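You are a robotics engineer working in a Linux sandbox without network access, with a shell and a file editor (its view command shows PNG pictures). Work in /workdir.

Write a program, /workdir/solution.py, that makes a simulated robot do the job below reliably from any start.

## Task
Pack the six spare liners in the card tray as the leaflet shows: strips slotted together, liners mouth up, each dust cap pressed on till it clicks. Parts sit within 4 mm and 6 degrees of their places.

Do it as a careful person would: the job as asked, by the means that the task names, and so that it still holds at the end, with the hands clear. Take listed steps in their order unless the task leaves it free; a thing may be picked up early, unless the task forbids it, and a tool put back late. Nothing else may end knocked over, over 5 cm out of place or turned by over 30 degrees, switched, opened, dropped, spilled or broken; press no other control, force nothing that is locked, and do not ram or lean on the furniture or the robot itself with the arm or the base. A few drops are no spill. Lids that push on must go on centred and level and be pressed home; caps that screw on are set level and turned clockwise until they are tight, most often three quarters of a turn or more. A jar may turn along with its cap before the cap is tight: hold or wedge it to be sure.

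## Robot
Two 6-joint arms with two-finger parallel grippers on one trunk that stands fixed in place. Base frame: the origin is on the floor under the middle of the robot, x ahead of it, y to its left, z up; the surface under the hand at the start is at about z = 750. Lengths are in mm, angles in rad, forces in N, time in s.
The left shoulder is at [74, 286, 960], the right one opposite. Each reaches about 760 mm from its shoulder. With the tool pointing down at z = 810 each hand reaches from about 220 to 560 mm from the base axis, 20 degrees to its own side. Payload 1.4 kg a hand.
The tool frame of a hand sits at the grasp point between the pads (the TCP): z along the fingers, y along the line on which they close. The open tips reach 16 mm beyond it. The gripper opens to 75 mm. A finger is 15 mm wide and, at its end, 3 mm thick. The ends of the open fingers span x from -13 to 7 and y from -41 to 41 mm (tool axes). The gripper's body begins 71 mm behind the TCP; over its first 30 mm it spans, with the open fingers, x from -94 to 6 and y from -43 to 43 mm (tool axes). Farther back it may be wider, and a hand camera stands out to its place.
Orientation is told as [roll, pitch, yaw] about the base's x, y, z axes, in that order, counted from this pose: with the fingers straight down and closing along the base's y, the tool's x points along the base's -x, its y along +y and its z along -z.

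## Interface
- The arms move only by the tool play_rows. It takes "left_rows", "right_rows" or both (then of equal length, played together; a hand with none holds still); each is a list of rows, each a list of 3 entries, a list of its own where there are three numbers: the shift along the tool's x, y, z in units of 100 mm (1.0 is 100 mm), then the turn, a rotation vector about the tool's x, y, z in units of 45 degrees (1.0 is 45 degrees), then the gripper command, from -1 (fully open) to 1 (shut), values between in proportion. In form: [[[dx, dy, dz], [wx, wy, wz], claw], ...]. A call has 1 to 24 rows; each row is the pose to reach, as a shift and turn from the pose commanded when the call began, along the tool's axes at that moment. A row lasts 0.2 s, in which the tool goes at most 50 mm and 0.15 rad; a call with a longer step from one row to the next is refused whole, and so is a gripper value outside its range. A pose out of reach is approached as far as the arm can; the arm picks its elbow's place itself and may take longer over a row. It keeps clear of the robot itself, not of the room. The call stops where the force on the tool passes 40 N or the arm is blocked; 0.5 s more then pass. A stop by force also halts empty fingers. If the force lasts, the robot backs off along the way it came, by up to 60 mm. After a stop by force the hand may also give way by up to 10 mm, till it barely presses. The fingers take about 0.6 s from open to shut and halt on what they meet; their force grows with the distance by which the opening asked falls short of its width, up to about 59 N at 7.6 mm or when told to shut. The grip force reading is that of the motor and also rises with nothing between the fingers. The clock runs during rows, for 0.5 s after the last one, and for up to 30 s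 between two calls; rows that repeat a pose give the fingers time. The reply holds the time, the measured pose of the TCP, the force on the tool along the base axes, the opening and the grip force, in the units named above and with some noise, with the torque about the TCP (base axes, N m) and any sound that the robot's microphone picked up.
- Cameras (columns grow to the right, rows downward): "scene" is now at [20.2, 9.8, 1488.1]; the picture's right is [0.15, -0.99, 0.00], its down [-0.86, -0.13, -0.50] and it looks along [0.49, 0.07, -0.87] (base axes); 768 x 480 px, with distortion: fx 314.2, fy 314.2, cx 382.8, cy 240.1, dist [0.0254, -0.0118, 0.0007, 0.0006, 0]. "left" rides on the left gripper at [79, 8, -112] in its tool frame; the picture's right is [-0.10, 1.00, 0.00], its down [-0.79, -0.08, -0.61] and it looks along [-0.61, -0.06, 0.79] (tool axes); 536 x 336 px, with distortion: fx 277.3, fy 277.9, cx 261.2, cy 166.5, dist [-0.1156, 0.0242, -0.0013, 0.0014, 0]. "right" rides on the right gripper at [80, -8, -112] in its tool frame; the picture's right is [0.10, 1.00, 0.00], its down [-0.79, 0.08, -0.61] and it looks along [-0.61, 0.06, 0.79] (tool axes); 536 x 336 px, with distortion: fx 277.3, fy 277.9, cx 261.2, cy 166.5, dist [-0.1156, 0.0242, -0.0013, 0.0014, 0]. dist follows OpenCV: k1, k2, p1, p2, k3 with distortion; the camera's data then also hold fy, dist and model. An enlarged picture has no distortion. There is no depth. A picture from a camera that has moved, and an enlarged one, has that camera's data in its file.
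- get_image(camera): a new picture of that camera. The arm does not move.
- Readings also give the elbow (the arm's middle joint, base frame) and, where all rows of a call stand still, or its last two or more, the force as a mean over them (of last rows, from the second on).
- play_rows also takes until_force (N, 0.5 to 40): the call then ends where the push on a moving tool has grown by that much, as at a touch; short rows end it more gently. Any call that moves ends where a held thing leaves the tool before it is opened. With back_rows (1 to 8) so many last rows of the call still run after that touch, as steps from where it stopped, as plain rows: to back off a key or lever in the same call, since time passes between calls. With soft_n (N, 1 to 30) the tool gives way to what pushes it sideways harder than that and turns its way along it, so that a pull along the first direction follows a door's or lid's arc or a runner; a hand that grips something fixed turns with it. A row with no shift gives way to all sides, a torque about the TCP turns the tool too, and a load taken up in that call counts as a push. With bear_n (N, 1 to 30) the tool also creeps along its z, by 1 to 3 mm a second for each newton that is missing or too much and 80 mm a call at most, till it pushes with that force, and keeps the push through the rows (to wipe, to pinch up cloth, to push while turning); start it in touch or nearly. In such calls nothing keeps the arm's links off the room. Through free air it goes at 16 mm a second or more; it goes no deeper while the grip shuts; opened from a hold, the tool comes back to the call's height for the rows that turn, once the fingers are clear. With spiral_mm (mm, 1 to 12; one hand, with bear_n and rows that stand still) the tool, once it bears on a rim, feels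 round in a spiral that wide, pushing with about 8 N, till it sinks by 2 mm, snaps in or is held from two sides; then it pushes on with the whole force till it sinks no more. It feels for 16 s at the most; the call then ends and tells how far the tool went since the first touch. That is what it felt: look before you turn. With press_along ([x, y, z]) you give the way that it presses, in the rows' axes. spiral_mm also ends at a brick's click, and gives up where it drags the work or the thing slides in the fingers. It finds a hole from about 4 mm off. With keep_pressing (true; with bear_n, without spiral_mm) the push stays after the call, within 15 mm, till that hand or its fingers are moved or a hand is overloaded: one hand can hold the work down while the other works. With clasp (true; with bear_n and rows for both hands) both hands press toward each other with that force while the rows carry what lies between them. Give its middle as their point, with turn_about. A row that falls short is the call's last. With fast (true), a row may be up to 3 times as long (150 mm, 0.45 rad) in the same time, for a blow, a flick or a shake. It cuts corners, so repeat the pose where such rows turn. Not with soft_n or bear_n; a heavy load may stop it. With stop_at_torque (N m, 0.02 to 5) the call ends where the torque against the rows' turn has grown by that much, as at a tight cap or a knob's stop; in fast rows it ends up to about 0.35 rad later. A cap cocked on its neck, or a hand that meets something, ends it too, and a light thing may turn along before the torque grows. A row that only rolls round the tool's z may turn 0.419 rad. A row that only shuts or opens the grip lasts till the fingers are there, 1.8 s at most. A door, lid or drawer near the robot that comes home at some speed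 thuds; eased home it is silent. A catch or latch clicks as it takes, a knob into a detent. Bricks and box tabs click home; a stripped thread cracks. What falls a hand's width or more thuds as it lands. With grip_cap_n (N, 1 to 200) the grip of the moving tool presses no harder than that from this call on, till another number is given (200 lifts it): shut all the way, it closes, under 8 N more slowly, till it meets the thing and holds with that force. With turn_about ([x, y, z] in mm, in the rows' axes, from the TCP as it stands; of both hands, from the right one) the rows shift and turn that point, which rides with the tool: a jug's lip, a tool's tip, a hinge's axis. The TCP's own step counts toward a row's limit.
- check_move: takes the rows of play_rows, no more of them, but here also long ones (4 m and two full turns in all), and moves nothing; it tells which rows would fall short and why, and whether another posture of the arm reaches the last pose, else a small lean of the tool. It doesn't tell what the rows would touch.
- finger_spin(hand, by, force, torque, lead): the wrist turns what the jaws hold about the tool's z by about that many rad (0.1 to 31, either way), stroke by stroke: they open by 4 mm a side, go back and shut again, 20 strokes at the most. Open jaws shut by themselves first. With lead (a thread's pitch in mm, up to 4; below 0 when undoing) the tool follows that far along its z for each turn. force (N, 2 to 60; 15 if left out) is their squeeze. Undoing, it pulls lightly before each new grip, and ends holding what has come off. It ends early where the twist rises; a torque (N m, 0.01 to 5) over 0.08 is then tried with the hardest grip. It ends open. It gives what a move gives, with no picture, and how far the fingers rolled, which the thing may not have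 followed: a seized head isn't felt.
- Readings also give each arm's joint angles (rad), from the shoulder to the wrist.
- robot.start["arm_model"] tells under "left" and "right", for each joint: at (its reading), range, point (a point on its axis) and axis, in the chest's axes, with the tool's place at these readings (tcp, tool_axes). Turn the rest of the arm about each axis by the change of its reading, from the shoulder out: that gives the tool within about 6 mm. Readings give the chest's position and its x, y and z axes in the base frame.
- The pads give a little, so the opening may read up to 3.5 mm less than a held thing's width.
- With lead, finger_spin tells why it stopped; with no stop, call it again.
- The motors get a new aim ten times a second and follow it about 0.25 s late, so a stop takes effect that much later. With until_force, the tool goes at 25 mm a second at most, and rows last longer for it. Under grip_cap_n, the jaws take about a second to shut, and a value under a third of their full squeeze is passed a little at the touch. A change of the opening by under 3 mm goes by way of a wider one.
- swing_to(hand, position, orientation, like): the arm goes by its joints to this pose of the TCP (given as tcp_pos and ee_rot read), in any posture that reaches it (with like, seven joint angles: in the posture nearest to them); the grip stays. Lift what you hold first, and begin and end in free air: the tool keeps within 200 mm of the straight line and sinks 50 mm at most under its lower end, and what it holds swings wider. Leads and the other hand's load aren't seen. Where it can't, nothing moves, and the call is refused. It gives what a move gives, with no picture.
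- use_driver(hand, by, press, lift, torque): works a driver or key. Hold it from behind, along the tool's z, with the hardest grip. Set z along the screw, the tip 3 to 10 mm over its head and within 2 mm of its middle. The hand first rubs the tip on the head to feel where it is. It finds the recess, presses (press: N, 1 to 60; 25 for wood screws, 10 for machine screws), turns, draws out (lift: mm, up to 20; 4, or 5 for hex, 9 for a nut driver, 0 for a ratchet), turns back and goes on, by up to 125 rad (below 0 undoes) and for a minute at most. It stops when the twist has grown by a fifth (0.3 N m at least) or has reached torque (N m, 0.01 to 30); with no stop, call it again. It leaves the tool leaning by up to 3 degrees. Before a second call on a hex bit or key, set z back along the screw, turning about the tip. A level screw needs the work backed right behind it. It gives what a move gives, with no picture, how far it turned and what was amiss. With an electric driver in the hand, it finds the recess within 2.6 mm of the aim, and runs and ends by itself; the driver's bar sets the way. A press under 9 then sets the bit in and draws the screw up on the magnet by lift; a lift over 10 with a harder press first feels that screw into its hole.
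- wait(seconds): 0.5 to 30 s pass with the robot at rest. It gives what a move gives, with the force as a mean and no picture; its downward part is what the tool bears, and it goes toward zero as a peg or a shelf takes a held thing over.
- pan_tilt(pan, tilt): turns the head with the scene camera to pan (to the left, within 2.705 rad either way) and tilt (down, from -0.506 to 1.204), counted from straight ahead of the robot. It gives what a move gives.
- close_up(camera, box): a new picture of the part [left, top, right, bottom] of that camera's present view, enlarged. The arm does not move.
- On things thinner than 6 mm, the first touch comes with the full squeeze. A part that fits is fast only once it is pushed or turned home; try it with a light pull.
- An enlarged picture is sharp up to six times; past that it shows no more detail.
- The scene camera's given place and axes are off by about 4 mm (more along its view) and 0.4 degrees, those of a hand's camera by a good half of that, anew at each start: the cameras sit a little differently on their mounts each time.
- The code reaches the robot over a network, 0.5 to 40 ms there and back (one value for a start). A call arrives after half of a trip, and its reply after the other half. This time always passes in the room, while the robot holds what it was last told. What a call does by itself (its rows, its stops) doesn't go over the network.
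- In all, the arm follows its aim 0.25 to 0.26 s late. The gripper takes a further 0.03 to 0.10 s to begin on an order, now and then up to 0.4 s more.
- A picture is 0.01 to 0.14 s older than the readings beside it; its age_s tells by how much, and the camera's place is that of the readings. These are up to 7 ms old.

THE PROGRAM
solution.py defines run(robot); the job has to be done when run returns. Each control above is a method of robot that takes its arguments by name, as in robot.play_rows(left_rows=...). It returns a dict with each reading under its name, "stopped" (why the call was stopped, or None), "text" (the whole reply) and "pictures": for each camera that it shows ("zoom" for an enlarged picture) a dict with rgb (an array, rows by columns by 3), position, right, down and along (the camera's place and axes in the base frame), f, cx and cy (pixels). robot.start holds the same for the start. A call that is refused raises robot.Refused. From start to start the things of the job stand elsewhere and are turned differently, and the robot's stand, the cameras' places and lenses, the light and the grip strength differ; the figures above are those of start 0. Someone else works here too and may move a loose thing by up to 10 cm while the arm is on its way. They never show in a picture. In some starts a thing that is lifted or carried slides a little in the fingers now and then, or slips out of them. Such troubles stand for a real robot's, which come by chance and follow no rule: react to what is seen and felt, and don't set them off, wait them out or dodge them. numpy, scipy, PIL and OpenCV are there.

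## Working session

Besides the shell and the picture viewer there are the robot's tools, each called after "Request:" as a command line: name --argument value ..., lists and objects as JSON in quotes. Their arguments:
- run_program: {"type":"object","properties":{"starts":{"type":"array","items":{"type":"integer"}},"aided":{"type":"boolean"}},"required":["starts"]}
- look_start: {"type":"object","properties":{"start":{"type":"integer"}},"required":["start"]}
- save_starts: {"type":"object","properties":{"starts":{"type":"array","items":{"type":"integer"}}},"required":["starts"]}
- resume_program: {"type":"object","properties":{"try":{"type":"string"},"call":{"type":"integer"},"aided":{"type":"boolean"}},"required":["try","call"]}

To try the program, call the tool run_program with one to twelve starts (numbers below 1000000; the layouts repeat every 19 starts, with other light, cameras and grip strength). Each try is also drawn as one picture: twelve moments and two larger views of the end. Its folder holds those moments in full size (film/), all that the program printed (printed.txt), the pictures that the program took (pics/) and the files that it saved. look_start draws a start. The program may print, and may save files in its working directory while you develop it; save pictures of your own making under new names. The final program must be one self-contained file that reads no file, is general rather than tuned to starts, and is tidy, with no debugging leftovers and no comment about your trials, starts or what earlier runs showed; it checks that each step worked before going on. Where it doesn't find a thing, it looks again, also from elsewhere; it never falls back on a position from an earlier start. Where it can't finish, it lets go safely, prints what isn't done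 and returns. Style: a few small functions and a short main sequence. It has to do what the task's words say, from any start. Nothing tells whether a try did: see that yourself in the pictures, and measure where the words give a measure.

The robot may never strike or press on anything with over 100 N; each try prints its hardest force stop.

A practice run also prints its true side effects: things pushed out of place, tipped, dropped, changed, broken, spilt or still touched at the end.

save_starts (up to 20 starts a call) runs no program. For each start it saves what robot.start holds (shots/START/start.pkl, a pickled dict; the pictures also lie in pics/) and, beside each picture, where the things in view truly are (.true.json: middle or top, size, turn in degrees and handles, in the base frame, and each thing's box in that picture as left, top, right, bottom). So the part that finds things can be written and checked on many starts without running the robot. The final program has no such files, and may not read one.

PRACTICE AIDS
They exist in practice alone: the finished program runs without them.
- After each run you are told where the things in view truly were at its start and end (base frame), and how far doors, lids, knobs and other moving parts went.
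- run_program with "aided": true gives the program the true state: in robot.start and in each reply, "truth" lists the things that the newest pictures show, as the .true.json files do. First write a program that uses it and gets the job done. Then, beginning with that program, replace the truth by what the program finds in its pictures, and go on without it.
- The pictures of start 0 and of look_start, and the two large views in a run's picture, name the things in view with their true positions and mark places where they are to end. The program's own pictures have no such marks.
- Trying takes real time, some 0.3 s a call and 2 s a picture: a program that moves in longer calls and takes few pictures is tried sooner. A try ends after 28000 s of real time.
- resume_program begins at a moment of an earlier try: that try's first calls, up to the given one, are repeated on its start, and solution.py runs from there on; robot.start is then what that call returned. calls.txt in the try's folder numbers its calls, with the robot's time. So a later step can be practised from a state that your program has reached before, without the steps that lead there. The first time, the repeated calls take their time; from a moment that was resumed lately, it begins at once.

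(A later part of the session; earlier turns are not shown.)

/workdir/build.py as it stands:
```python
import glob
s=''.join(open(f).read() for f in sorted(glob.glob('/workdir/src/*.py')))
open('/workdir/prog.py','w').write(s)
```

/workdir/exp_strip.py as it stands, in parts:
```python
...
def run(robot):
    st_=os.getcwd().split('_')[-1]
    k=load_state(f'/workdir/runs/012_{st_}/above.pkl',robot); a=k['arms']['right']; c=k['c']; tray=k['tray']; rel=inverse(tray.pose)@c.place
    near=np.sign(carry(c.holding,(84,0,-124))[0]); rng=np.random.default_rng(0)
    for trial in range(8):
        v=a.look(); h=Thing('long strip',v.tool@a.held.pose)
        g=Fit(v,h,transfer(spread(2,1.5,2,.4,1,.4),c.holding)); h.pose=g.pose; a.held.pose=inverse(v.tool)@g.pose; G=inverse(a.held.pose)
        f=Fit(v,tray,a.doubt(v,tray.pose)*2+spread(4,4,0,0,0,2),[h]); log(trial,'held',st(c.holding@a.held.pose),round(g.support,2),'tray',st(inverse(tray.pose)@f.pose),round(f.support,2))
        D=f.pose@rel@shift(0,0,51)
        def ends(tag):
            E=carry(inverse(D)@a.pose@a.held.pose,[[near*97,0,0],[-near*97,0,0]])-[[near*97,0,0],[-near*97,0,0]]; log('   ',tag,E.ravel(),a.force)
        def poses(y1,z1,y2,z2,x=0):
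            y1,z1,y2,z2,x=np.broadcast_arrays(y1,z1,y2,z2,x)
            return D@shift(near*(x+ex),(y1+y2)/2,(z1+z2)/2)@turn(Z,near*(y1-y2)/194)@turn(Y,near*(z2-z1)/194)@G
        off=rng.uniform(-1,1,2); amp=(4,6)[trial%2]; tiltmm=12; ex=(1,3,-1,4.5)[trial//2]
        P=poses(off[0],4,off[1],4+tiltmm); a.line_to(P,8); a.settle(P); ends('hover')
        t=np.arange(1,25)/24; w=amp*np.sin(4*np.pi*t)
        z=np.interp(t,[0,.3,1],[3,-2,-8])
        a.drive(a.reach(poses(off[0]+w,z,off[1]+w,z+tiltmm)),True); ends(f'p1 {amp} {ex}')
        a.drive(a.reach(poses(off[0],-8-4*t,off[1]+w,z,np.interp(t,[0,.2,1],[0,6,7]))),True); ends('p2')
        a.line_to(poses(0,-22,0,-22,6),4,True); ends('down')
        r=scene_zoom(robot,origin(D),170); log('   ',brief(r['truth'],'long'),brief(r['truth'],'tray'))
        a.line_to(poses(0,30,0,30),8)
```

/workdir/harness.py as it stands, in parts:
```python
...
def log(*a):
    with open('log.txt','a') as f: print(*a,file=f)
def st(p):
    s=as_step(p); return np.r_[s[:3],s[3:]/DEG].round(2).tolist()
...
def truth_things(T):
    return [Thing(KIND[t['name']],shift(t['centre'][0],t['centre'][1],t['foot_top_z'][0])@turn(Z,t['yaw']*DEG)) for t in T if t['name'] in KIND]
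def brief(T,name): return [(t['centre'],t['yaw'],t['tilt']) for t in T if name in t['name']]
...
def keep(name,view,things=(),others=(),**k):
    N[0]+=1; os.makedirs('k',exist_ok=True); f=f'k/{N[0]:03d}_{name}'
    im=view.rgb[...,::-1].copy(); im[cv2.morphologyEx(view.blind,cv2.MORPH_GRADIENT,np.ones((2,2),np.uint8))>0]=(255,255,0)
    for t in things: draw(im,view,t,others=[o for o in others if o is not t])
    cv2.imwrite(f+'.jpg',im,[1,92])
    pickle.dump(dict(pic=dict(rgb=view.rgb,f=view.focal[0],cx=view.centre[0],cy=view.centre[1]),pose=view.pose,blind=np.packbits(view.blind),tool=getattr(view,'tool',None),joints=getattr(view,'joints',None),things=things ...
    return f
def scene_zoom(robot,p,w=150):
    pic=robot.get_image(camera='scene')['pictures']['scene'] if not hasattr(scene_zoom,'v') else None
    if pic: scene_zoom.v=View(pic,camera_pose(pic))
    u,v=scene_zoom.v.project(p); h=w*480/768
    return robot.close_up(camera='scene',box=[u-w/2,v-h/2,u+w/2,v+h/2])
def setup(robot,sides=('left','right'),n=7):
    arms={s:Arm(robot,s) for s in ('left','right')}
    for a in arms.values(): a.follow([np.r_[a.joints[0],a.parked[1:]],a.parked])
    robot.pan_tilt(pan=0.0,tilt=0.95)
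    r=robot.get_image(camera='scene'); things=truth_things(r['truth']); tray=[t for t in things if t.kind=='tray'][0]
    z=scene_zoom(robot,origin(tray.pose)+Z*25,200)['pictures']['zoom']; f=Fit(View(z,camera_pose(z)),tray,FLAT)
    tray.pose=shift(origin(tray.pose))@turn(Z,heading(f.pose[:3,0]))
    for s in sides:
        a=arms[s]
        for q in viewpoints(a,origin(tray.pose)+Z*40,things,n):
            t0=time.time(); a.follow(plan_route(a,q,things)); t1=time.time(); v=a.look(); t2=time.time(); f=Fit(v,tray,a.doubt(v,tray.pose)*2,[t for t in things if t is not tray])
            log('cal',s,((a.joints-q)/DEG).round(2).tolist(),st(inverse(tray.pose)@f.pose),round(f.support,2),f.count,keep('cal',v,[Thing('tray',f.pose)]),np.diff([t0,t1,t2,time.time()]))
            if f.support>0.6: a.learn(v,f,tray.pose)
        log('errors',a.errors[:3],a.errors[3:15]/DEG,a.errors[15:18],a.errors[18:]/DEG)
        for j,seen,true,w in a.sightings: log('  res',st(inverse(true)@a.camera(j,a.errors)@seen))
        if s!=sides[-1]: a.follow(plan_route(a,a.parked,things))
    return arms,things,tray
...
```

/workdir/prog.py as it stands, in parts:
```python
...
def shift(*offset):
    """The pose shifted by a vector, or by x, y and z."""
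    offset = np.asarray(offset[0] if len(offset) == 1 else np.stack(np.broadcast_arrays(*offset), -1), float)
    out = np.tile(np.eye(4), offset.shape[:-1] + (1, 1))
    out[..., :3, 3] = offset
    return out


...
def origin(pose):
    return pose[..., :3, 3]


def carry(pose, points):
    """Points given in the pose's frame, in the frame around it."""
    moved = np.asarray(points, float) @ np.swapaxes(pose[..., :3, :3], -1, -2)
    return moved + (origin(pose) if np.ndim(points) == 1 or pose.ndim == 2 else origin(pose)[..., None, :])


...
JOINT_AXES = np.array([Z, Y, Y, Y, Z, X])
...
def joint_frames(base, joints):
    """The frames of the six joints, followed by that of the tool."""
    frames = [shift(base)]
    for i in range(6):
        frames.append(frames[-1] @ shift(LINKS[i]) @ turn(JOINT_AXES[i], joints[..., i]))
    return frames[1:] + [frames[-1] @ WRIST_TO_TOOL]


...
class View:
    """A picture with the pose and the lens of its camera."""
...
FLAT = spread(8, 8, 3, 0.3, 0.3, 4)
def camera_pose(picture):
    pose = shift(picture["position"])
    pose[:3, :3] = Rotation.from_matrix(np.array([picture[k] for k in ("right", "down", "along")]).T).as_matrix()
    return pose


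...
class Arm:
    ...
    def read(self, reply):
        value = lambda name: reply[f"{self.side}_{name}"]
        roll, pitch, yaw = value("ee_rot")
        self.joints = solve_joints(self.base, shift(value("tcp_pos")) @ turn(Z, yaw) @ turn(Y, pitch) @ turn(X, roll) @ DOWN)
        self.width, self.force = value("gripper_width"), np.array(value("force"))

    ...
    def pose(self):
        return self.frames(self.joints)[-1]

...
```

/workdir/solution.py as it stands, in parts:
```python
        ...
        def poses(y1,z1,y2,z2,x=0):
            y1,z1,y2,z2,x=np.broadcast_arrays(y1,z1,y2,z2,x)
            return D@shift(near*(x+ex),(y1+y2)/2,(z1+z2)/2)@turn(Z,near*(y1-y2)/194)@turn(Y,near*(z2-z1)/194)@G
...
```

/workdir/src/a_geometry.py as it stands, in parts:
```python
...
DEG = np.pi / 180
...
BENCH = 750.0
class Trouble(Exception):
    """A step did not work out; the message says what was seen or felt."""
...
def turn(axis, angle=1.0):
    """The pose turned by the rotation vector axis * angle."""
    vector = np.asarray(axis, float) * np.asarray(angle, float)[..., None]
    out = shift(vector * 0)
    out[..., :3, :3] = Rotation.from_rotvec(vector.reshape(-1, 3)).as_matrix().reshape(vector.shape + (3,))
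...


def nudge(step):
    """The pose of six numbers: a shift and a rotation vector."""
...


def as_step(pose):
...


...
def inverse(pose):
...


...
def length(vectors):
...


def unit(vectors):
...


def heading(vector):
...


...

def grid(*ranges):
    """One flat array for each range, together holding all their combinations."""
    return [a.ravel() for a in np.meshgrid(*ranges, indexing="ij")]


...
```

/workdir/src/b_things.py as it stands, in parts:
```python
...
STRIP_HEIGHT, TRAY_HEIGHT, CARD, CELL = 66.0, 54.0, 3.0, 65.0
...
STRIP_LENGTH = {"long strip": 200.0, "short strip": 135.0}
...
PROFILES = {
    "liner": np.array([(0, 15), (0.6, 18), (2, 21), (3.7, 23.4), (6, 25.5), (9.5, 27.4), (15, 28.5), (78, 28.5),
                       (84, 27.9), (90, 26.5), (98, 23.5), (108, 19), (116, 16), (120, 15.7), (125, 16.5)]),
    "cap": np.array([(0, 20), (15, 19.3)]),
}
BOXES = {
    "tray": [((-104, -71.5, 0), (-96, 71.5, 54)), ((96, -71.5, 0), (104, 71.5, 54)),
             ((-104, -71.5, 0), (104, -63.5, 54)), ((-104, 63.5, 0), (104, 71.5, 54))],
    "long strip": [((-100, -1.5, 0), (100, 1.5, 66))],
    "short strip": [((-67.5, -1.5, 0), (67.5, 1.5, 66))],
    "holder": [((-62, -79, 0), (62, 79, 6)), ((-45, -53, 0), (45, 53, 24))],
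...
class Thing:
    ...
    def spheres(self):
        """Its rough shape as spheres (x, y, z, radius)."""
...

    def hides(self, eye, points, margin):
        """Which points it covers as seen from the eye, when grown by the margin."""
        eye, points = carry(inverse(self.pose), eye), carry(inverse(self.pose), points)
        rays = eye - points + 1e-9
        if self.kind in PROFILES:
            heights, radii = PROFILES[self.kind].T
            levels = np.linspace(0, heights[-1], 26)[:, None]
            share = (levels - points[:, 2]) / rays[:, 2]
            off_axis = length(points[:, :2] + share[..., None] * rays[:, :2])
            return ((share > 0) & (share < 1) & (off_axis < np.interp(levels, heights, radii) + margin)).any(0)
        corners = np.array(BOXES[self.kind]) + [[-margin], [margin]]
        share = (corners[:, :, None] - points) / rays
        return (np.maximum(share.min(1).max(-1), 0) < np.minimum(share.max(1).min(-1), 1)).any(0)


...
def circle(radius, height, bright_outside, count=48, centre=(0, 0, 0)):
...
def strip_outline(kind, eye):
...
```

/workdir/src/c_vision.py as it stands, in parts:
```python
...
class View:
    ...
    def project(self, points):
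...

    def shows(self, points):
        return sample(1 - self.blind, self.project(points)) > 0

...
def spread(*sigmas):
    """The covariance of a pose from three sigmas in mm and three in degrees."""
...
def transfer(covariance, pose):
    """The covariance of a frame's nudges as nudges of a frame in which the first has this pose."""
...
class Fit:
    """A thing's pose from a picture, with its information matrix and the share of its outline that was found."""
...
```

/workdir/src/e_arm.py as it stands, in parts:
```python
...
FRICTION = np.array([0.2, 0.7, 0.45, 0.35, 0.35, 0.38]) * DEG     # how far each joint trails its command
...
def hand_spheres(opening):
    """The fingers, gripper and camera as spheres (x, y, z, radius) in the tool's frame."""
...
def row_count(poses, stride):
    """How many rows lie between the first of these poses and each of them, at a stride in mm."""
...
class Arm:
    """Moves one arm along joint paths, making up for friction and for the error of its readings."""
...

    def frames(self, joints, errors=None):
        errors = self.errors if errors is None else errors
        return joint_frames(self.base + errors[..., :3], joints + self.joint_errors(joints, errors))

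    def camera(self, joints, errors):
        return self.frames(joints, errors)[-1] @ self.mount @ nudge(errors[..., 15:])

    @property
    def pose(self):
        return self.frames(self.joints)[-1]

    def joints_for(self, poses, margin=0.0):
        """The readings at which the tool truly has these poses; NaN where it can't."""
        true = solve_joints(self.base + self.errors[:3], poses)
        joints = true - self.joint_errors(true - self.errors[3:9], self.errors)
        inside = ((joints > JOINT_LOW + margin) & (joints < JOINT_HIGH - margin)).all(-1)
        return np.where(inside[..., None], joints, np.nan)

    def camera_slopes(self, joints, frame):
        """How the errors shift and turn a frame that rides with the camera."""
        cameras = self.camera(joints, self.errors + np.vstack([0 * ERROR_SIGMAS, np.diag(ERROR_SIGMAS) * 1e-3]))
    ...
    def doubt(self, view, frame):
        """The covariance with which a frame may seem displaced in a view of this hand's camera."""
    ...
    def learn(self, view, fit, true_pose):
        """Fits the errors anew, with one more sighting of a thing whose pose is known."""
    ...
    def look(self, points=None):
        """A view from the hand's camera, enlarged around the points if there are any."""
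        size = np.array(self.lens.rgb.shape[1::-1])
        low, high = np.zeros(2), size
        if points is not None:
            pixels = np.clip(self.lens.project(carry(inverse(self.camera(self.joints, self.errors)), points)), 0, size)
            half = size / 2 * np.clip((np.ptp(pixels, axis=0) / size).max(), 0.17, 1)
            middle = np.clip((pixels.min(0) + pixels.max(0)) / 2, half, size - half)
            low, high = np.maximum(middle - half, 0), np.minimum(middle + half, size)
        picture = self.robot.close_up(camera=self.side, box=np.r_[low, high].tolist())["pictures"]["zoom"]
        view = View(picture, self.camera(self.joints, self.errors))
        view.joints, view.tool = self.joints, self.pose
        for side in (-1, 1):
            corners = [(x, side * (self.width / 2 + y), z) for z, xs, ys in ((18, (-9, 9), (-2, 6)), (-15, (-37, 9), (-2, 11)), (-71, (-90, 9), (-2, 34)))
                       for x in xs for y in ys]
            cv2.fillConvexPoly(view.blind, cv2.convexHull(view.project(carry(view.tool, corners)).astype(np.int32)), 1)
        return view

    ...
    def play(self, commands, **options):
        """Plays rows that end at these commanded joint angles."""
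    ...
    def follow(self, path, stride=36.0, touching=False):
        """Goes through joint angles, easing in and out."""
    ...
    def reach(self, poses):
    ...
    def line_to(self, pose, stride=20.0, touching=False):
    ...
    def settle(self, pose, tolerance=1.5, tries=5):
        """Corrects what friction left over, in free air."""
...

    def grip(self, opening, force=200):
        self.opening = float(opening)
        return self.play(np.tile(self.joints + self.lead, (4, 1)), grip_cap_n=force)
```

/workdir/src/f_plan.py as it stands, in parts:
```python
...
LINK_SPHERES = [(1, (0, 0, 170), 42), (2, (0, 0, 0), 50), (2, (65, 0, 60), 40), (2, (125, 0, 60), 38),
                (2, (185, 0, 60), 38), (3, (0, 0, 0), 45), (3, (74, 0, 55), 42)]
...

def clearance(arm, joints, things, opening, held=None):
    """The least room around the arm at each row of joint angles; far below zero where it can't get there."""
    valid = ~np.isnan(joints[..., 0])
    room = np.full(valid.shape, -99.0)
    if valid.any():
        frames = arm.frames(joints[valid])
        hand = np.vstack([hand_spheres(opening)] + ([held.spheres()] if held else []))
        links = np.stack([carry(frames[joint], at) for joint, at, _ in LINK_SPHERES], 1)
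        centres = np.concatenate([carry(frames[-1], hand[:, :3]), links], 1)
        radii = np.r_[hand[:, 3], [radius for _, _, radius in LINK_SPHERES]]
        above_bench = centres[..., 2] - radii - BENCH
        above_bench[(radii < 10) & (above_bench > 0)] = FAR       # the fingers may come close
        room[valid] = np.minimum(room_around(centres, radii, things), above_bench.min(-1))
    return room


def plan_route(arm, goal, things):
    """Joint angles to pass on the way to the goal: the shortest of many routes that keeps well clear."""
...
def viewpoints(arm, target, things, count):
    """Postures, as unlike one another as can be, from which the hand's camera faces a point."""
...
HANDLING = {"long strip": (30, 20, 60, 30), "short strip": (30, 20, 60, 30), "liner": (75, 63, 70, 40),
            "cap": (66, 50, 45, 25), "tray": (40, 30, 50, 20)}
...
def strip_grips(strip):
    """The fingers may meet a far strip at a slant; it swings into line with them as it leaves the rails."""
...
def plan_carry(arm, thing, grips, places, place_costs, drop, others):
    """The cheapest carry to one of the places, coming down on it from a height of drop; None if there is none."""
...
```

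View /workdir/v/a.png

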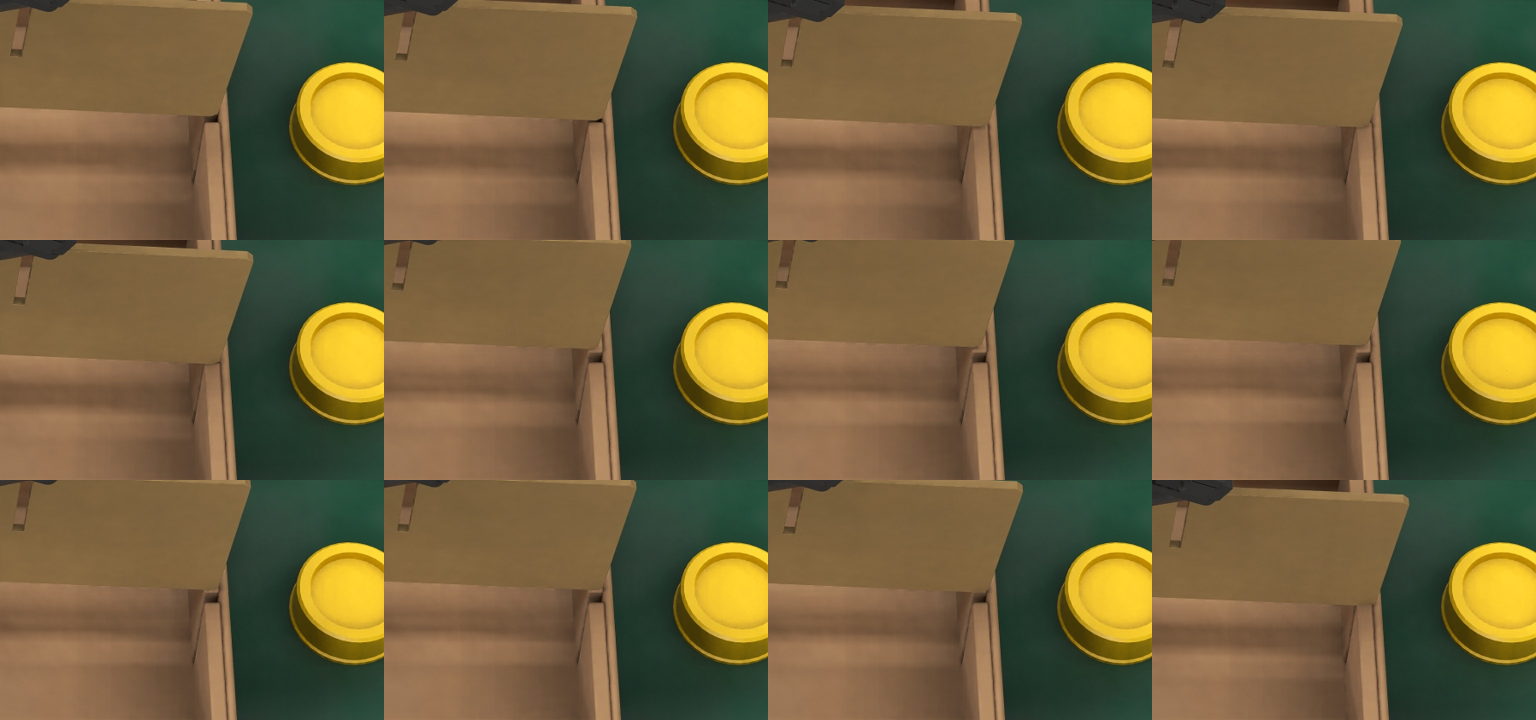

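```bash
cd /workdir && python3 - <<'E'
s=open('/workdir/exp_strip.py').read()
s=s.replace("D=f.pose@rel@shift(0,0,51)","D=f.pose@rel@shift(near*2.5,0,47)").replace("ex=(1,3,-1,4.5)","ex=(0,-1,1,-2)")
s=s.replace("log('   ',tag,E.ravel(),a.force)","r=scene_zoom(robot,origin(D),130); z=r['pictures']['zoom']; keep('s',View(z,camera_pose(z))); log('   ',tag,E.ravel(),brief(r['truth'],'long'),brief(r['truth'],'tray'))")
s=s.replace("        r=scene_zoom(robot,origin(D),170); log('   ',brief(r['truth'],'long'),brief(r['truth'],'tray'))\n","").replace("; ends('hover')","")
open('/workdir/solution.py','w').write(s)
E
```

```text
(no output)
```

Request:
resume_program --try "012_start8" --call 39 --aided true

```text
start 8: the program ran to its end; ended at 221 s after 88 calls; force stops 0; side effects: lt long is still touched; picture: runs/017_start8/film.png
truly, at the start (base frame, mm): brown card tray middle [410.0, 13.0, 777.0], turned 90.0 degrees; long card strip middle [610.0, -220.0, 789.0], turned -90.0 degrees; short card strip middle [520.0, -220.0, 789.0], turned -90.0 degrees; short card strip middle [565.0, -220.0, 789.0], turned -90.0 degrees; spare glass liner middle [353.0, 362.0, 812.0], turned -102.0 degrees; spare glass liner middle [565.0, 89.0, 812.0], turned 97.0 degrees; spare glass liner middle [423.0, 167.0, 812.0], turned 7.0 degrees; spare glass liner middle [382.0, 273.0, 812.0], turned 32.0 degrees; spare glass liner middle [401.0, 508.0, 812.0], turned -144.0 degrees; spare glass liner middle [720.0, 402.0, 812.0], turned 153.0 degrees; yellow dust cap middle [433.0, -138.0, 758.0], turned 37.0 degrees; yellow dust cap middle [529.0, -103.0, 758.0], turned 48.0 degrees; yellow dust cap middle [435.0, -403.0, 758.0], turned -114.0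 degrees; yellow dust cap middle [548.0, -13.0, 758.0], turned 38.0 degrees; yellow dust cap middle [712.0, -196.0, 758.0], turned 92.0 degrees; yellow dust cap middle [325.0, -200.0, 758.0], turned -7.0 degrees
truly, at the end (base frame, mm): brown card tray middle [411.0, -6.0, 777.0], turned 84.0 degrees; long card strip middle [412.0, 19.0, 863.0], turned -95.0 degrees; short card strip middle [520.0, -220.0, 789.0], turned -90.0 degrees; short card strip middle [565.0, -220.0, 789.0], turned -90.0 degrees; spare glass liner middle [353.0, 362.0, 812.0], turned -102.0 degrees; spare glass liner middle [565.0, 89.0, 812.0], turned 97.0 degrees; spare glass liner middle [423.0, 167.0, 812.0], turned 7.0 degrees; spare glass liner middle [382.0, 273.0, 812.0], turned 32.0 degrees; spare glass liner middle [401.0, 508.0, 812.0], turned -144.0 degrees; spare glass liner middle [720.0, 402.0, 812.0], turned 153.0 degrees; yellow dust cap middle [433.0, -144.0, 758.0], turned 38.0 degrees; yellow dust cap middle [529.0, -103.0, 758.0], turned 48.0 degrees; yellow dust cap middle [548.0, -13.0, 758.0], turned 38.0 degrees; yellow dust cap middle [325.0, -200.0, 758.0], turned -7.0 degrees; leaflet middle [770.0, 87.0, 883.0], turned -79.0 degrees
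```

```bash
cd /workdir && grep -v held runs/017*/log.txt | sed 's/\.0,/,/g'
```

```text
    p1 4 0 [-0.9  5.9 -0.6 -0.5  5.9 13.1] [([415, 12, 844.0], -90, 5)] [([410, 13, 777.0], 90, 0)]
    p2 [ 1.4  6.4 -1.2  1.6  5.8  7.2] [([415, 11, 842.0], -90, 3)] [([410, 13, 777.0], 90, 0)]
    down [ 0.9  6.2 -2.5  1.   6.9  1.8] [([416, 11, 839.0], -91, 3)] [([410, 13, 777.0], 90, 0)]
    p1 6 0 [-2.   1.9 -4.4 -1.5  2.5  9.5] [([410, 14, 840.0], -90, 4)] [([409, 11, 777.0], 89, 0)]
    p2 [ 3.4  4.  -8.6  3.5  3.2 -1.4] [([413, 9, 833.0], -90, 3)] [([409, 5, 777.0], 89, 0)]
    down [ 1.8  4.5 -9.5  1.9  4.8 -2.5] [([414, 10, 833.0], -90, 3)] [([409, 6, 777.0], 89, 0)]
    p1 4 -1 [-2.7  4.5 -2.8 -2.2  4.  10.5] [([412, 7, 842.0], -91, 4)] [([409, 6, 777.0], 89, 0)]
    p2 [ 2.6  4.7 -7.8  2.7  3.3 -1.2] [([413, 2, 834.0], -91, 2)] [([409, -1, 777.0], 89, 0)]
    down [-0.5  6.7 -8.9 -0.4  6.2 -2.4] [([415, 5, 833.0], -91, 2)] [([410, 1, 777.0], 88, 0)]
    p1 6 -1 [-2.4  2.2 -6.2 -1.9  2.4  7.1] [([411, 3, 839.0], -92, 4)] [([408, -2, 777.0], 87, 0)]
    p2 [-0.2  5.9 -9.4  0.   4.5 -1.3] [([414, 0, 833.0], -91, 3)] [([409, -4, 777.0], 87, 0)]
    down [-2.2  5.6 -9.7 -2.1  5.1 -2.6] [([415, 2, 833.0], -92, 3)] [([410, -3, 777.0], 87, 0)]
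    p1 4 1 [-2.1  2.  -4.8 -1.5  3.5 10.5] [([411, -2, 842.0], -93, 4)] [([409, -3, 777.0], 86, 0)]
    p2 [ 4.1  3.6 -8.   4.2  4.1 -0.8] [([413, -7, 834.0], -93, 2)] [([409, -10, 777.0], 86, 0)]
    down [  1.6   4.7 -10.2   1.7   4.9  -3. ] [([415, -5, 833.0], -93, 2)] [([409, -9, 777.0], 86, 0)]
    p1 6 1 [-0.2  1.5 -6.4  0.3 -0.2  7.7] [([409, -10, 839.0], -93, 4)] [([408, -12, 777.0], 86, 0)]
    p2 [ 4.1  3.5 -9.4  4.3  1.  -1.2] [([411, -15, 833.0], -93, 2)] [([408, -18, 777.0], 86, 0)]
    down [ 1.5  3.5 -9.7  1.7  3.7 -2.3] [([413, -12, 833.0], -94, 2)] [([408, -17, 777.0], 85, 0)]
    p1 4 -2 [ -1.4  -3.4 -11.   -1.1  -4.6   0.5] [([405, 13, 833.0], -94, 4)] [([408, -17, 777.0], 85, 0)]
    p2 [ 0.4  1.9 -8.7  0.5  0.1 -1.4] [([411, 11, 834.0], -94, 3)] [([408, -16, 777.0], 85, 0)]
    down [ -5.2   4.2 -10.7  -5.1   3.1  -2.3] [([414, 16, 833.0], -94, 3)] [([410, -11, 777.0], 85, 0)]
    p1 6 -2 [-4.3  2.7 -4.1 -3.7  0.5 10.1] [([412, 20, 841.0], -94, 5)] [([410, -11, 777.0], 85, 0)]
    p2 [ 2.   3.9 -9.   2.2  1.5 -1.1] [([414, 13, 833.0], -94, 3)] [([410, -11, 777.0], 84, 0)]
    down [-3.5  5.6 -9.8 -3.4  4.4 -2. ] [([417, 18, 833.0], -95, 3)] [([411, -6, 777.0], 84, 0)]
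```

```bash
cd /workdir && python3 - <<'E'
s=open('/workdir/src/e_arm.py').read()
s=s.replace('''    def grip(self''','''    def slopes(self, point):
        """How a point that rides with the tool moves with each joint."""
        frames = joint_frames(self.base, self.joints)
        return np.array([np.cross(frame[:3, :3] @ axis, carry(frames[-1], point) - origin(frame))
                         for frame, axis in zip(frames, JOINT_AXES)]).T

    def rub(self, point, pivot, stroke):
        """Rubs a point that rides with the tool to and fro, sparing the heavy joints so that their light push stays."""
        task = np.vstack([self.slopes(point), 0.25 * self.slopes(pivot), np.diag([30, 900, 900, 30, 30, 20])])
        move = np.linalg.lstsq(task, np.r_[stroke, np.zeros(9)], rcond=None)[0]
        shares = np.interp(np.arange(1, 25), (0, 6, 17, 24), (0, 1, -1, 0))
        return self.play(self.joints + self.lead + shares[:, None] * move)

    def grip(self''')
open('/workdir/src/e_arm.py','w').write(s)
s=open('/workdir/solution.py').read()
i=s.index("        off=rng")
s=s[:i]+'''        tray.pose=f.pose; off=rng.uniform(-2,2,2); over=(3,5)[trial%2]; amp=(10,18)[trial//2%2]; ex=0
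        P=poses(off[0],4,off[1],18); a.line_to(P,8); a.settle(P); N_,F_=carry(a.held.pose,[[near*97,0,0],[-near*97,0,0]]); side=D[:3,1]
        a.line_to(poses(off[0],-over,off[1],14-over),2,True); ends(f'touch {over} {amp}')
        a.rub(N_,F_,side*amp); ends('rub')
        a.line_to(poses(0,-11,off[1],4,4),2,True); ends('in')
        a.line_to(poses(0,-11,off[1],-over,4),2,True)
        a.rub(F_,N_,side*amp); ends('rub')
        a.line_to(poses(0,-22,0,-22,4),4,True); ends('down')
        a.line_to(poses(0,30,0,30),8)
'''
open('/workdir/solution.py','w').write(s)
E
python3 build.py
```

```text
(no output)
```

Request:
resume_program --try "012_start8" --call 39 --aided true

```text
start 8: the program ran to its end; ended at 278 s after 127 calls; force stops 0; side effects: lt long is still touched; picture: runs/018_start8/film.png
truly, at the start (base frame, mm): brown card tray middle [410.0, 13.0, 777.0], turned 90.0 degrees; long card strip middle [610.0, -220.0, 789.0], turned -90.0 degrees; short card strip middle [520.0, -220.0, 789.0], turned -90.0 degrees; short card strip middle [565.0, -220.0, 789.0], turned -90.0 degrees; spare glass liner middle [353.0, 362.0, 812.0], turned -102.0 degrees; spare glass liner middle [565.0, 89.0, 812.0], turned 97.0 degrees; spare glass liner middle [423.0, 167.0, 812.0], turned 7.0 degrees; spare glass liner middle [382.0, 273.0, 812.0], turned 32.0 degrees; spare glass liner middle [401.0, 508.0, 812.0], turned -144.0 degrees; spare glass liner middle [720.0, 402.0, 812.0], turned 153.0 degrees; yellow dust cap middle [433.0, -138.0, 758.0], turned 37.0 degrees; yellow dust cap middle [529.0, -103.0, 758.0], turned 48.0 degrees; yellow dust cap middle [435.0, -403.0, 758.0], turned -114.0 degrees; yellow dust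 cap middle [548.0, -13.0, 758.0], turned 38.0 degrees; yellow dust cap middle [712.0, -196.0, 758.0], turned 92.0 degrees; yellow dust cap middle [325.0, -200.0, 758.0], turned -7.0 degrees
truly, at the end (base frame, mm): brown card tray middle [427.0, -4.0, 777.0], turned 92.0 degrees; long card strip middle [429.0, 0.0, 863.0], turned -88.0 degrees; short card strip middle [520.0, -220.0, 789.0], turned -90.0 degrees; short card strip middle [565.0, -220.0, 789.0], turned -90.0 degrees; spare glass liner middle [353.0, 362.0, 812.0], turned -102.0 degrees; spare glass liner middle [565.0, 89.0, 812.0], turned 97.0 degrees; spare glass liner middle [423.0, 167.0, 812.0], turned 7.0 degrees; spare glass liner middle [382.0, 273.0, 812.0], turned 32.0 degrees; spare glass liner middle [401.0, 508.0, 812.0], turned -144.0 degrees; spare glass liner middle [720.0, 402.0, 812.0], turned 153.0 degrees; yellow dust cap middle [433.0, -138.0, 758.0], turned 37.0 degrees; yellow dust cap middle [533.0, -104.0, 758.0], turned 46.0 degrees; yellow dust cap middle [548.0, -13.0, 758.0], turned 38.0 degrees; yellow dust cap middle [325.0, -200.0, 758.0], turned -7.0 degrees; leaflet middle [770.0, 87.0, 883.0], turned -79.0 degrees
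```

```bash
cd /workdir && grep -v held runs/018*/log.txt | sed 's/\.0,/,/g; s/[]()[,]//g; s/777.0//; s/  */ /g'
```

```text
 touch 3 10 -1.4 3.1 1.2 -0.8 1.6 16.6 412 12 847.0 -90 5 410 13 90 0
 rub -1.7 -0.2 -0. -1.1 0.4 15.4 410 12 846.0 -91 5 410 13 90 0
 in 1.3 0.7 -8. 2. -0.4 8.2 410 10 838.0 -90 5 410 13 90 0
 rub 1. 2.1 -7.9 1.3 -1.3 1.1 411 9 835.0 -90 3 412 10 90 0
 down 1.7 1.8 -18. 1.7 -0. -15.4 412 10 821.0 -90 1 413 11 90 0
 touch 5 10 0. 0.3 -0.1 0.5 -0.3 14.2 410 10 846.0 -90 5 411 11 90 0
 rub -0.4 -0. -1.8 0.1 0.5 12.9 411 10 845.0 -90 5 411 11 90 0
 in 2.7 0.4 -9.1 3.3 -1. 6.6 410 7 838.0 -90 5 411 10 90 0
 rub 1.8 3.6 -5.9 2. 0. 1.1 413 8 836.0 -89 2 413 9 91 0
 down 3.3 1.6 -18.1 3.4 0. -16.2 413 7 822.0 -90 1 414 8 90 0
 touch 3 18 0.5 0.4 -4.4 1.1 1.2 10.5 413 6 841.0 -90 5 413 8 90 0
 rub 0.8 -1. -5.1 1.4 0.5 10.5 412 5 841.0 -90 5 412 6 90 0
 in 3.5 -0.4 -10.7 4.2 1.4 4.8 413 3 836.0 -90 5 412 6 90 0
 rub 4.8 0.8 -9.2 4.9 0.7 -0.9 414 2 834.0 -90 3 414 4 90 0
 down -2.5 6.2 -11.9 -2.3 6.3 -3.9 420 9 832.0 -90 3 418 9 91 0
 touch 5 18 -1.1 2. -1. -0.6 1.5 13.6 419 8 845.0 -89 5 418 9 91 0
 rub -2.5 0.5 -3.3 -1.8 0.9 13.2 417 10 844.0 -89 5 418 8 91 0
 in 3. 1.8 -7.6 3.6 1.3 8.1 418 5 839.0 -89 5 418 8 91 0
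 rub 2.4 1.6 -5.8 2.5 0.4 0.3 419 6 836.0 -89 2 419 6 91 0
 down 0.9 3.2 -8.9 1. 2.5 -3.4 421 7 833.0 -89 2 420 7 92 0
 touch 3 10 0.5 -1.2 -0.5 1.1 0.5 14.2 419 5 845.0 -89 5 420 7 91 0
 rub 1.2 -1.3 -2.1 1.8 3.5 12. 421 4 843.0 -90 4 419 7 91 0
 in 2.9 -2. -10.2 3.5 0.5 4.9 418 2 835.0 -89 5 418 6 91 0
 rub 3.5 1.1 -8.7 3.7 -0.3 -0.9 421 2 833.0 -88 3 421 3 92 0
 down -1.1 2.7 -10.9 -1. 2.2 -4.9 423 7 831.0 -88 2 423 7 92 0
 touch 5 10 -2.2 3. -0.7 -1.5 -0.5 14.8 421 7 846.0 -87 5 421 7 91 0
 rub -2. 0.7 -4.7 -1.3 -0.5 11.3 421 7 842.0 -88 5 420 6 91 0
 in 2.9 -0.2 -12.5 3.5 -1.4 2.7 419 2 833.0 -88 5 421 2 91 0
 rub 1.4 2.7 -7.4 1.5 -0.2 -0.1 423 4 835.0 -88 3 423 2 92 0
 down -0.2 3.2 -10.1 -0.1 2.3 -3.8 424 6 833.0 -88 3 423 2 92 0
 touch 3 18 -0.4 1.6 -2.5 0.2 -2. 12.3 422 1 843.0 -87 5 423 2 92 0
 rub -0.8 -1.7 -4.5 -0.1 -2.6 11.2 420 1 841.0 -88 5 426 0 93 0
 in 1.3 0.1 -12.4 2. -2.2 3.9 421 0 834.0 -87 5 426 -2 93 0
 rub 2.8 0.7 -8.6 3.1 -2.9 0.4 422 -1 834.0 -87 3 426 -5 93 0
 down -3.3 5.9 -10.7 -3.1 5.5 -3.3 428 5 832.0 -88 3 428 1 92 0
 touch 5 18 -0.1 0.5 -4.9 0.4 -1.9 9.1 427 -1 841.0 -87 4 428 1 92 0
 rub 1.5 -2.7 -8.5 1.9 -1.4 4.3 426 -2 836.0 -89 4 426 -1 91 0
 in 3.5 -1.7 -14.9 4. -2.6 -0.6 425 -4 830.0 -88 5 427 -2 91 0
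 rub 4. 0. -11.2 4.1 -4.3 -5.7 427 -5 830.0 -87 2 427 -4 93 0
 down 5.5 -1.7 -22.6 5.5 -1.9 -22.6 428 -5 815.0 -88 1 427 -4 92 0
```

```bash
cd /workdir && python3 - <<'E'
s=open('/workdir/src/e_arm.py').read()
i=s.index('    def rub(self'); j=s.index('    def grip(self')
s=s[:i]+'''    def rub(self, point, pivot, stroke, sink):
        """Rubs a point of what it holds to and fro with the light joints, while the shoulder leans on it by sink mm."""
        slopes = self.slopes(point)
        task = np.vstack([slopes, 0.25 * self.slopes(pivot), np.diag([30, 900, 900, 30, 30, 20])])
        move = np.linalg.lstsq(task, np.r_[stroke, np.zeros(9)], rcond=None)[0]
        lead = np.array([0, FRICTION[1] - sink / slopes[2, 1], 0.5 * FRICTION[2], 0, 0, 0])
        rows = np.arange(1, 25)[:, None]
        easing, shares = np.minimum(rows / 3, 1), np.interp(rows, (1, 6, 16, 23, 24), (0, 1, -1, 0.3, 0))
        return self.play(self.joints + self.lead + easing * (lead - self.lead) + shares * move)

'''+s[j:]
i=s.index("        size = np.array(self.lens.rgb"); j=s.index("        view = View(picture, self.camera(self.joints")
s=s[:i]+'''        seen = None if points is None else carry(inverse(self.camera(self.joints, self.errors)), points)
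        picture = self.robot.close_up(camera=self.side, box=self.lens.box_around(seen))["pictures"]["zoom"]
'''+s[j:]
s=s.replace('''    def joints_for(self''','''    @property
    def load(self):
        """What it holds, where it now is."""
        return Thing(self.held.kind, self.pose @ self.held.pose)

    def joints_for(self''')
open('/workdir/src/e_arm.py','w').write(s)
s=open('/workdir/src/c_vision.py').read()
s=s.replace('''    def shows(self''','''    def box_around(self, points):
        """The part of the picture to enlarge so that it shows the points; all of it if there are none."""
        size = np.array(self.rgb.shape[1::-1], float)
        pixels = np.array([0 * size, size]) if points is None else np.clip(self.project(points), 0, size)
        half = size / 2 * np.clip((np.ptp(pixels, axis=0) / size).max(), 0.17, 1)
        middle = np.clip((pixels.min(0) + pixels.max(0)) / 2, half, size - half)
        return np.r_[np.maximum(middle - half, 0), np.minimum(middle + half, size)].tolist()

    def shows(self''')
open('/workdir/src/c_vision.py','w').write(s)
s=open('/workdir/src/b_things.py').read()
s=s.replace('''    def hides(self''','''    def corners(self, margin):
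        """The corners of a box around it."""
        if self.kind in PROFILES:
            height, radius = PROFILES[self.kind].max(0)
            low, high = np.array([(-radius, -radius, 0), (radius, radius, height)])
        else:
            low, high = np.min(BOXES[self.kind], (0, 1)), np.max(BOXES[self.kind], (0, 1))
        return carry(self.pose, np.stack(grid(*zip(low - margin, high + margin)), -1))

    def hides(self''')
open('/workdir/src/b_things.py','w').write(s)
s=open('/workdir/src/f_plan.py').read()
s=s.replace('''def clearance(arm''','''def arm_spheres(arm, joints, opening, held=None):
    frames = arm.frames(joints)
    hand = np.vstack([hand_spheres(opening)] + ([held.spheres()] if held else []))
    links = np.stack([carry(frames[joint], at) for joint, at, _ in LINK_SPHERES], -2)
    return np.concatenate([carry(frames[-1], hand[:, :3]), links], -2), np.r_[hand[:, 3], [r for _, _, r in LINK_SPHERES]]


def clearance(arm''')
i=s.index("        frames = arm.frames(joints[valid])"); j=s.index("        above_bench = centres")
s=s[:i]+"        centres, radii = arm_spheres(arm, joints[valid], opening, held)\n"+s[j:]
open('/workdir/src/f_plan.py','w').write(s)
s=open('/workdir/src/a_geometry.py').read()
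s=s.replace('''def grid(''','''def levelled(pose, height):
    """The pose standing level at a height, with the same place and heading."""
    return shift(pose[0, 3], pose[1, 3], height) @ turn(Z, heading(pose[:3, 0]))


def grid(''')
open('/workdir/src/a_geometry.py','w').write(s)
E
cat > src/g_cell.py <<'E'


# ---------------------------------------------------------------- the workplace

def note(*a, **k):
    pass


class Cell:
    """The robot and what it knows of the things on the bench."""

    def __init__(self, robot):
        self.robot = robot
        self.arms = [Arm(robot, "left"), Arm(robot, "right")]
        self.head = self.tray = self.holder = self.rack = None
        self.fixed, self.loose, self.packed = [], [], []       # packed things have their pose in the tray's frame

    @property
    def contents(self):
        return [Thing(thing.kind, self.tray.pose @ thing.pose) for thing in self.packed]

    def things(self, but=None):
        return [thing for thing in self.fixed + self.loose + [self.tray] + self.contents if thing is not but]

    def head_look(self, points):
        """An enlarged view of the points from the head, blind where the arms are."""
        picture = self.robot.close_up(camera="scene", box=self.head.box_around(points))["pictures"]["zoom"]
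        view = View(picture, self.head.pose)
        for arm in self.arms:
            centres, radii = arm_spheres(arm, arm.joints, arm.width)
            for pixel, size in zip(view.project(centres), (radii + 7) * view.focal[0] / length(centres - view.eye)):
                cv2.circle(view.blind, tuple(pixel.astype(int).tolist()), int(size), 1, -1)
        return view

    def park(self, arm):
        if np.abs(arm.joints - arm.parked).max() > 0.15:
            arm.follow(plan_route(arm, arm.parked, self.things()))

    def travel(self, arm, joints):
        """Parks the other arm and takes this one to a posture, the last stretch after a fresh reading."""
        self.park(self.arms[arm is self.arms[0]])
        route = np.vstack([arm.joints, plan_route(arm, joints, self.things())])
        route = np.vstack([np.linspace(a, b, 30) for a, b in zip(route, route[1:])])
        remaining = row_count(arm.frames(route[::-1])[-1], 1.0)[::-1]
        if remaining[0] > 120:
            arm.follow(route[remaining > 40])
            route = route[remaining <= 40]
        arm.follow(route, 20)

    def calibrate(self, arm):
        """Learns the errors of an arm's readings from views of the tray."""
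        for joints in viewpoints(arm, carry(self.tray.pose, 40 * Z), self.things(), 7):
            self.travel(arm, joints)
            view = arm.look()
            fit = Fit(view, self.tray, 2 * arm.doubt(view, self.tray.pose), self.things(but=self.tray))
            note("cal", view, fit, self.tray)
            if fit.support > 0.6:
                arm.learn(view, fit, self.tray.pose)
        if len(arm.sightings) < 4:
            raise Trouble(f"the {arm.side} hand's camera did not find the tray")

    def see_tray(self, arm, view=None):
        """The tray's pose as this hand now sees it."""
        view = view or arm.look()
        others = self.things(but=self.tray) + ([arm.load] if arm.held else [])
        for play in (3, 12):
            fit = Fit(view, self.tray, 2 * arm.doubt(view, self.tray.pose) + spread(play, play, 1, 0.2, 0.2, play / 2), others)
            note("tray", view, fit, self.tray, others)
            if fit.support > 0.65 and fit.count > 40:
                self.tray.pose = levelled(fit.pose, BENCH)
                return fit.pose
        raise Trouble("the tray is not where it was")

    def see(self, arm, thing):
        """A loose thing's pose as this hand now sees it."""
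        view = arm.look()
        others = self.things(but=thing)
        fit = Fit(view, thing, arm.doubt(view, thing.pose) + spread(3, 3, 0.5, 0.5, 0.1, 0.5), others)
        note("see", view, fit, thing, others)
        return fit.pose


def pick_up(cell, plan):
    """Looks at the thing from just above, grips it and lifts it clear."""
    arm, thing = plan.arm, plan.thing
    opening, _, back, lift = HANDLING[thing.kind]
    cell.travel(arm, arm.reach(thing.pose @ plan.closing @ shift(0, 0, -back)))
    pose = cell.see(arm, thing)
    grasp = pose @ plan.closing
    arm.opening = opening
    arm.line_to(grasp @ shift(0, 0, -0.6 * back))
    arm.line_to(grasp @ shift(0, 0, -10), 8)
    arm.line_to(grasp, 3)
    arm.settle(grasp, 2.5)
    slant = as_step(plan.closing @ inverse(plan.holding))[3]
    off = as_step(inverse(grasp) @ arm.pose) * [1, 0, 1, 0, 1, 0]
    r = arm.grip(0, 4 if abs(slant) > 0.1 else 200)
    note("gripped", arm.width, off, slant, r[arm.side + "_finger_force"])
    arm.held = Thing(thing.kind, inverse(plan.holding @ nudge(off)))
    cell.loose.remove(thing)
    lifted = shift(0, 0, lift + 5) @ pose @ shift(0, 0, 260) @ turn(X, 0.1 * slant) @ shift(0, 0, -260) @ plan.closing
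    for _ in range(3):
        arm.line_to(lifted, 4, touching=True)
        note("lifted", arm.width, origin(arm.pose - lifted), arm.force)
        if origin(lifted - arm.pose)[2] < 8:
            break
    arm.grip(0)
E
cat > src/h_strips.py <<'E'


# ---------------------------------------------------------------- the strips

STRIP_PLACES = [("long strip", shift(0, 0, CARD))] + [("short strip", shift(x * CELL / 2, 0, CARD) @ turn(Z, 90 * DEG)) for x in (1, -1)]
BOTH_WAYS = turn(Z, np.array([0, np.pi]))
RIM = TRAY_HEIGHT - CARD       # how far a strip sinks from the tray's rim to its floor


def inspect_strip(cell, arm, place):
    """Shows the strip's face to the head, above the tray, to learn how it sits in the fingers."""
    yaw, rise = grid(np.arange(-80, 81, 10) * DEG, (95, 130))
    poses = cell.tray.pose @ place @ shift(0, 0, rise) @ turn(Z, yaw)
    joints = arm.joints_for(poses @ inverse(arm.held.pose), 0.08)
    scores = np.where(clearance(arm, joints, cell.things(), arm.width, arm.held) > 15, -0.15 * np.abs(yaw) - rise / 500, -np.inf)
    for i in np.flatnonzero(scores > -np.inf):
        eye = carry(inverse(poses[i]), cell.head.eye)
        rays = unit(carry(poses[i], strip_outline(arm.held.kind, eye)[:, :3]) - cell.head.eye)
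        centres, radii = arm_spheres(arm, joints[i], arm.width)
        free = (length(np.cross(rays[:, None], centres - cell.head.eye)) > radii + 7).all(1)
        scores[i] += free.mean() + 2 * min(abs(unit(eye)[1]), 0.35)
    if scores.max() == -np.inf:
        raise Trouble("there is no room to look at the strip")
    cell.travel(arm, joints[scores.argmax()])
    view = arm.look()
    tray_near = cell.see_tray(arm, view)
    strip = arm.load
    head = cell.head_look(np.vstack([strip.corners(15), cell.tray.corners(10)]))
    tray_far = Fit(head, cell.tray, spread(3, 3, 1, 0.3, 0.3, 1), cell.things(but=cell.tray) + [strip])
    strip_far = Fit(head, strip, transfer(spread(4, 2, 4, 0.7, 4, 0.7), inverse(arm.held.pose)))
    note("far tray", head, tray_far, cell.tray, [strip]); note("far strip", head, strip_far, strip)
    strip.pose = tray_near @ inverse(tray_far.pose) @ strip_far.pose
    # The pads fix the strip's plane; only its place within that plane is taken from the head's view.
    found = as_step(inverse(arm.load.pose) @ strip.pose)
    weight = np.linalg.inv(np.linalg.inv(strip_far.information + 1e-6 * np.eye(6)) + spread(0.5, 0.5, 0.5, 0.2, 0.2, 0.2))
    strip.pose = arm.load.pose @ nudge(np.linalg.solve(weight + np.linalg.inv(spread(9, 0.7, 9, 0.3, 9, 0.3)), weight @ found))
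    near = Fit(view, strip, transfer(spread(0.2, 1.5, 0.2, 0.4, 0.1, 0.4), inverse(arm.held.pose)))
    note("found", found * [1, 1, 1, 57, 57, 57]); note("near strip", view, near, arm.load)
    arm.held.pose = inverse(arm.pose) @ near.pose


def strip_at(half, ahead, near_height, far_height):
    """A strip's pose over its grooves, from the heights of its near corner (at +x) and its far one."""
    return shift(ahead, 0, (near_height + far_height) / 2) @ turn(Y, (far_height - near_height) / (2 * half))


def find_grooves(cell, arm, place):
    """Rubs first one bottom corner and then the other over the rim until both have dropped into their grooves."""
    half = STRIP_LENGTH[arm.held.kind] / 2 - 3
    corners, grip = np.array([X, -X]) * half, inverse(arm.held.pose)
    rubs = [0, 0]
    while max(rubs) < 5:
        rim = cell.see_tray(arm) @ place @ shift(0, 0, RIM)
        _, aside, heights = carry(inverse(rim) @ arm.load.pose, corners).T
        note("ends", rubs, _[0] - half, aside, heights)
        inside = (heights < -3.5) & (np.abs(aside) < 2)
        if inside.all():
            return True
        end = int(inside[0])
        if heights[end] < -5:
            return False
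        if heights[end] > 14:
            arm.line_to(rim @ strip_at(half, 0, 8, 18) @ grip, 6, touching=True)
            continue
        level = min(heights[end], 0) - 0.5
        arm.line_to(rim @ (strip_at(half, 3, -11, level) if end else strip_at(half, 0, level, 10)) @ grip, 2, touching=True)
        point, pivot = carry(arm.held.pose, corners[[end, 1 - end]])
        arm.rub(point, pivot, rim[:3, 1] * (7 + 2 * rubs[end]) * (-1) ** rubs[end], 3 + rubs[end])
        rubs[end] += 1
    return False
E
python3 build.py
python3 - <<'E'
s=open('/workdir/harness.py').read()
s=s[:s.index('def setup')]+'''
def fmt(x):
    if isinstance(x,np.ndarray): return str(x.round(1).tolist()).replace(',','')
    if isinstance(x,(float,np.floating)): return f'{x:.2f}'
    return str(x)
def note(tag,*a):
    if a and isinstance(a[0],View):
        v,f,t=a[:3]; o=a[3] if len(a)>3 else ()
        n=keep(tag.replace(' ','_'),v,[Thing(t.kind,f.pose)],o,prior=t.pose)
        log(f'  [{n[2:]}]',fmt(np.array(st(inverse(t.pose)@f.pose))),f'{f.support:.2f} {f.count}')
    else: log(tag,*map(fmt,a))
prog.note=note
def truth(cell,*names,p=None):
    r=cell.robot.close_up(camera='scene',box=cell.head.box_around(cell.tray.corners(70) if p is None else p)); z=r['pictures']['zoom']; n=keep('truth',View(z,camera_pose(z)))
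    log(f'  [{n[2:]}]',*[str(brief(r.get('truth',[]),n)).replace('.0','').replace(',','') for n in names])
def setup(robot,sides=(0,1)):
    cell=Cell(robot)
    for a in cell.arms: a.follow([np.r_[a.joints[0],a.parked[1:]],a.parked])
    robot.pan_tilt(pan=0.0,tilt=0.95)
    r=robot.get_image(camera='scene'); things=truth_things(r['truth']); cell.tray=tray=[t for t in things if t.kind=='tray'][0]; p=r['pictures']['scene']; cell.head=View(p,camera_pose(p))
    f=Fit(cell.head_look(tray.corners(20)),tray,FLAT); tray.pose=shift(origin(tray.pose))@turn(Z,heading(f.pose[:3,0]))
    cell.head=View(p,shift(origin(tray.pose-f.pose))@camera_pose(p)); cell.loose=[t for t in things if t is not tray]
    S=sorted([t for t in things if 'strip' in t.kind],key=lambda t:-t.pose[0,3]); cell.holder=Thing('holder',S[1].pose@shift(0,0,-6)); cell.fixed=[cell.holder]
    for i in sides: cell.calibrate(cell.arms[i])
    return cell
def save_state(name,cell,**k):
    robot=cell.robot
    for o in [cell]+cell.arms: o.robot=None
    pickle.dump((cell,k),open(name+'.pkl','wb'))
    for o in [cell]+cell.arms: o.robot=robot
    r=robot.wait(seconds=0.5); log('STATE',name,r['time'])
def load_state(f,robot):
    cell,k=pickle.load(open(f,'rb'))
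    for o in [cell]+cell.arms: o.robot=robot
    return cell,k
'''
open('/workdir/harness.py','w').write(s)
E
cat > solution.py <<'E'
import sys; sys.path.insert(0,'/workdir')
from harness import *
def run(robot):
    cell=setup(robot,(1,)); arm=cell.arms[1]
    for n,(kind,place) in enumerate(STRIP_PLACES):
        save_state(f's{n}',cell)
        s=[t for t in cell.loose if t.kind==kind][0]
        plan=plan_carry(arm,s,strip_grips(s),cell.tray.pose@place@BOTH_WAYS,0,95,cell.things(but=s)); note('PLAN',kind,plan.cost,origin(plan.holding),plan.holding[:3,2])
        place=inverse(cell.tray.pose)@plan.place; arm.grip(75)
        pick_up(cell,plan)
        if carry(plan.holding,X)[0]<origin(plan.holding)[0]: place=place@BOTH_WAYS[1]; arm.held.pose=arm.held.pose@BOTH_WAYS[1]
        for trial in range(3):
            inspect_strip(cell,arm,place); note('est',carry(arm.load.pose,Z*33)); truth(cell,kind.split()[0],'tray')
            cell.travel(arm,arm.reach(cell.tray.pose@place@shift(0,0,85)@inverse(arm.held.pose)))
            ok=find_grooves(cell,arm,place); note('RESULT',ok)
            if ok:
                for z in (20,-6):
                    D=cell.see_tray(arm)@place; arm.line_to(D@shift(0,0,z)@inverse(arm.held.pose),4,True); note('down',np.array(st(inverse(D)@arm.load.pose)),arm.force)
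            truth(cell,kind.split()[0],'tray')
            if ok and trial: break
            arm.line_to(cell.tray.pose@place@shift(0,0,90)@inverse(arm.held.pose),6,True)
        arm.grip(20); arm.held=None; arm.line_to(arm.pose@shift(0,0,-60)); cell.packed.append(Thing(kind,place))
E
```

```text
(no output)
```

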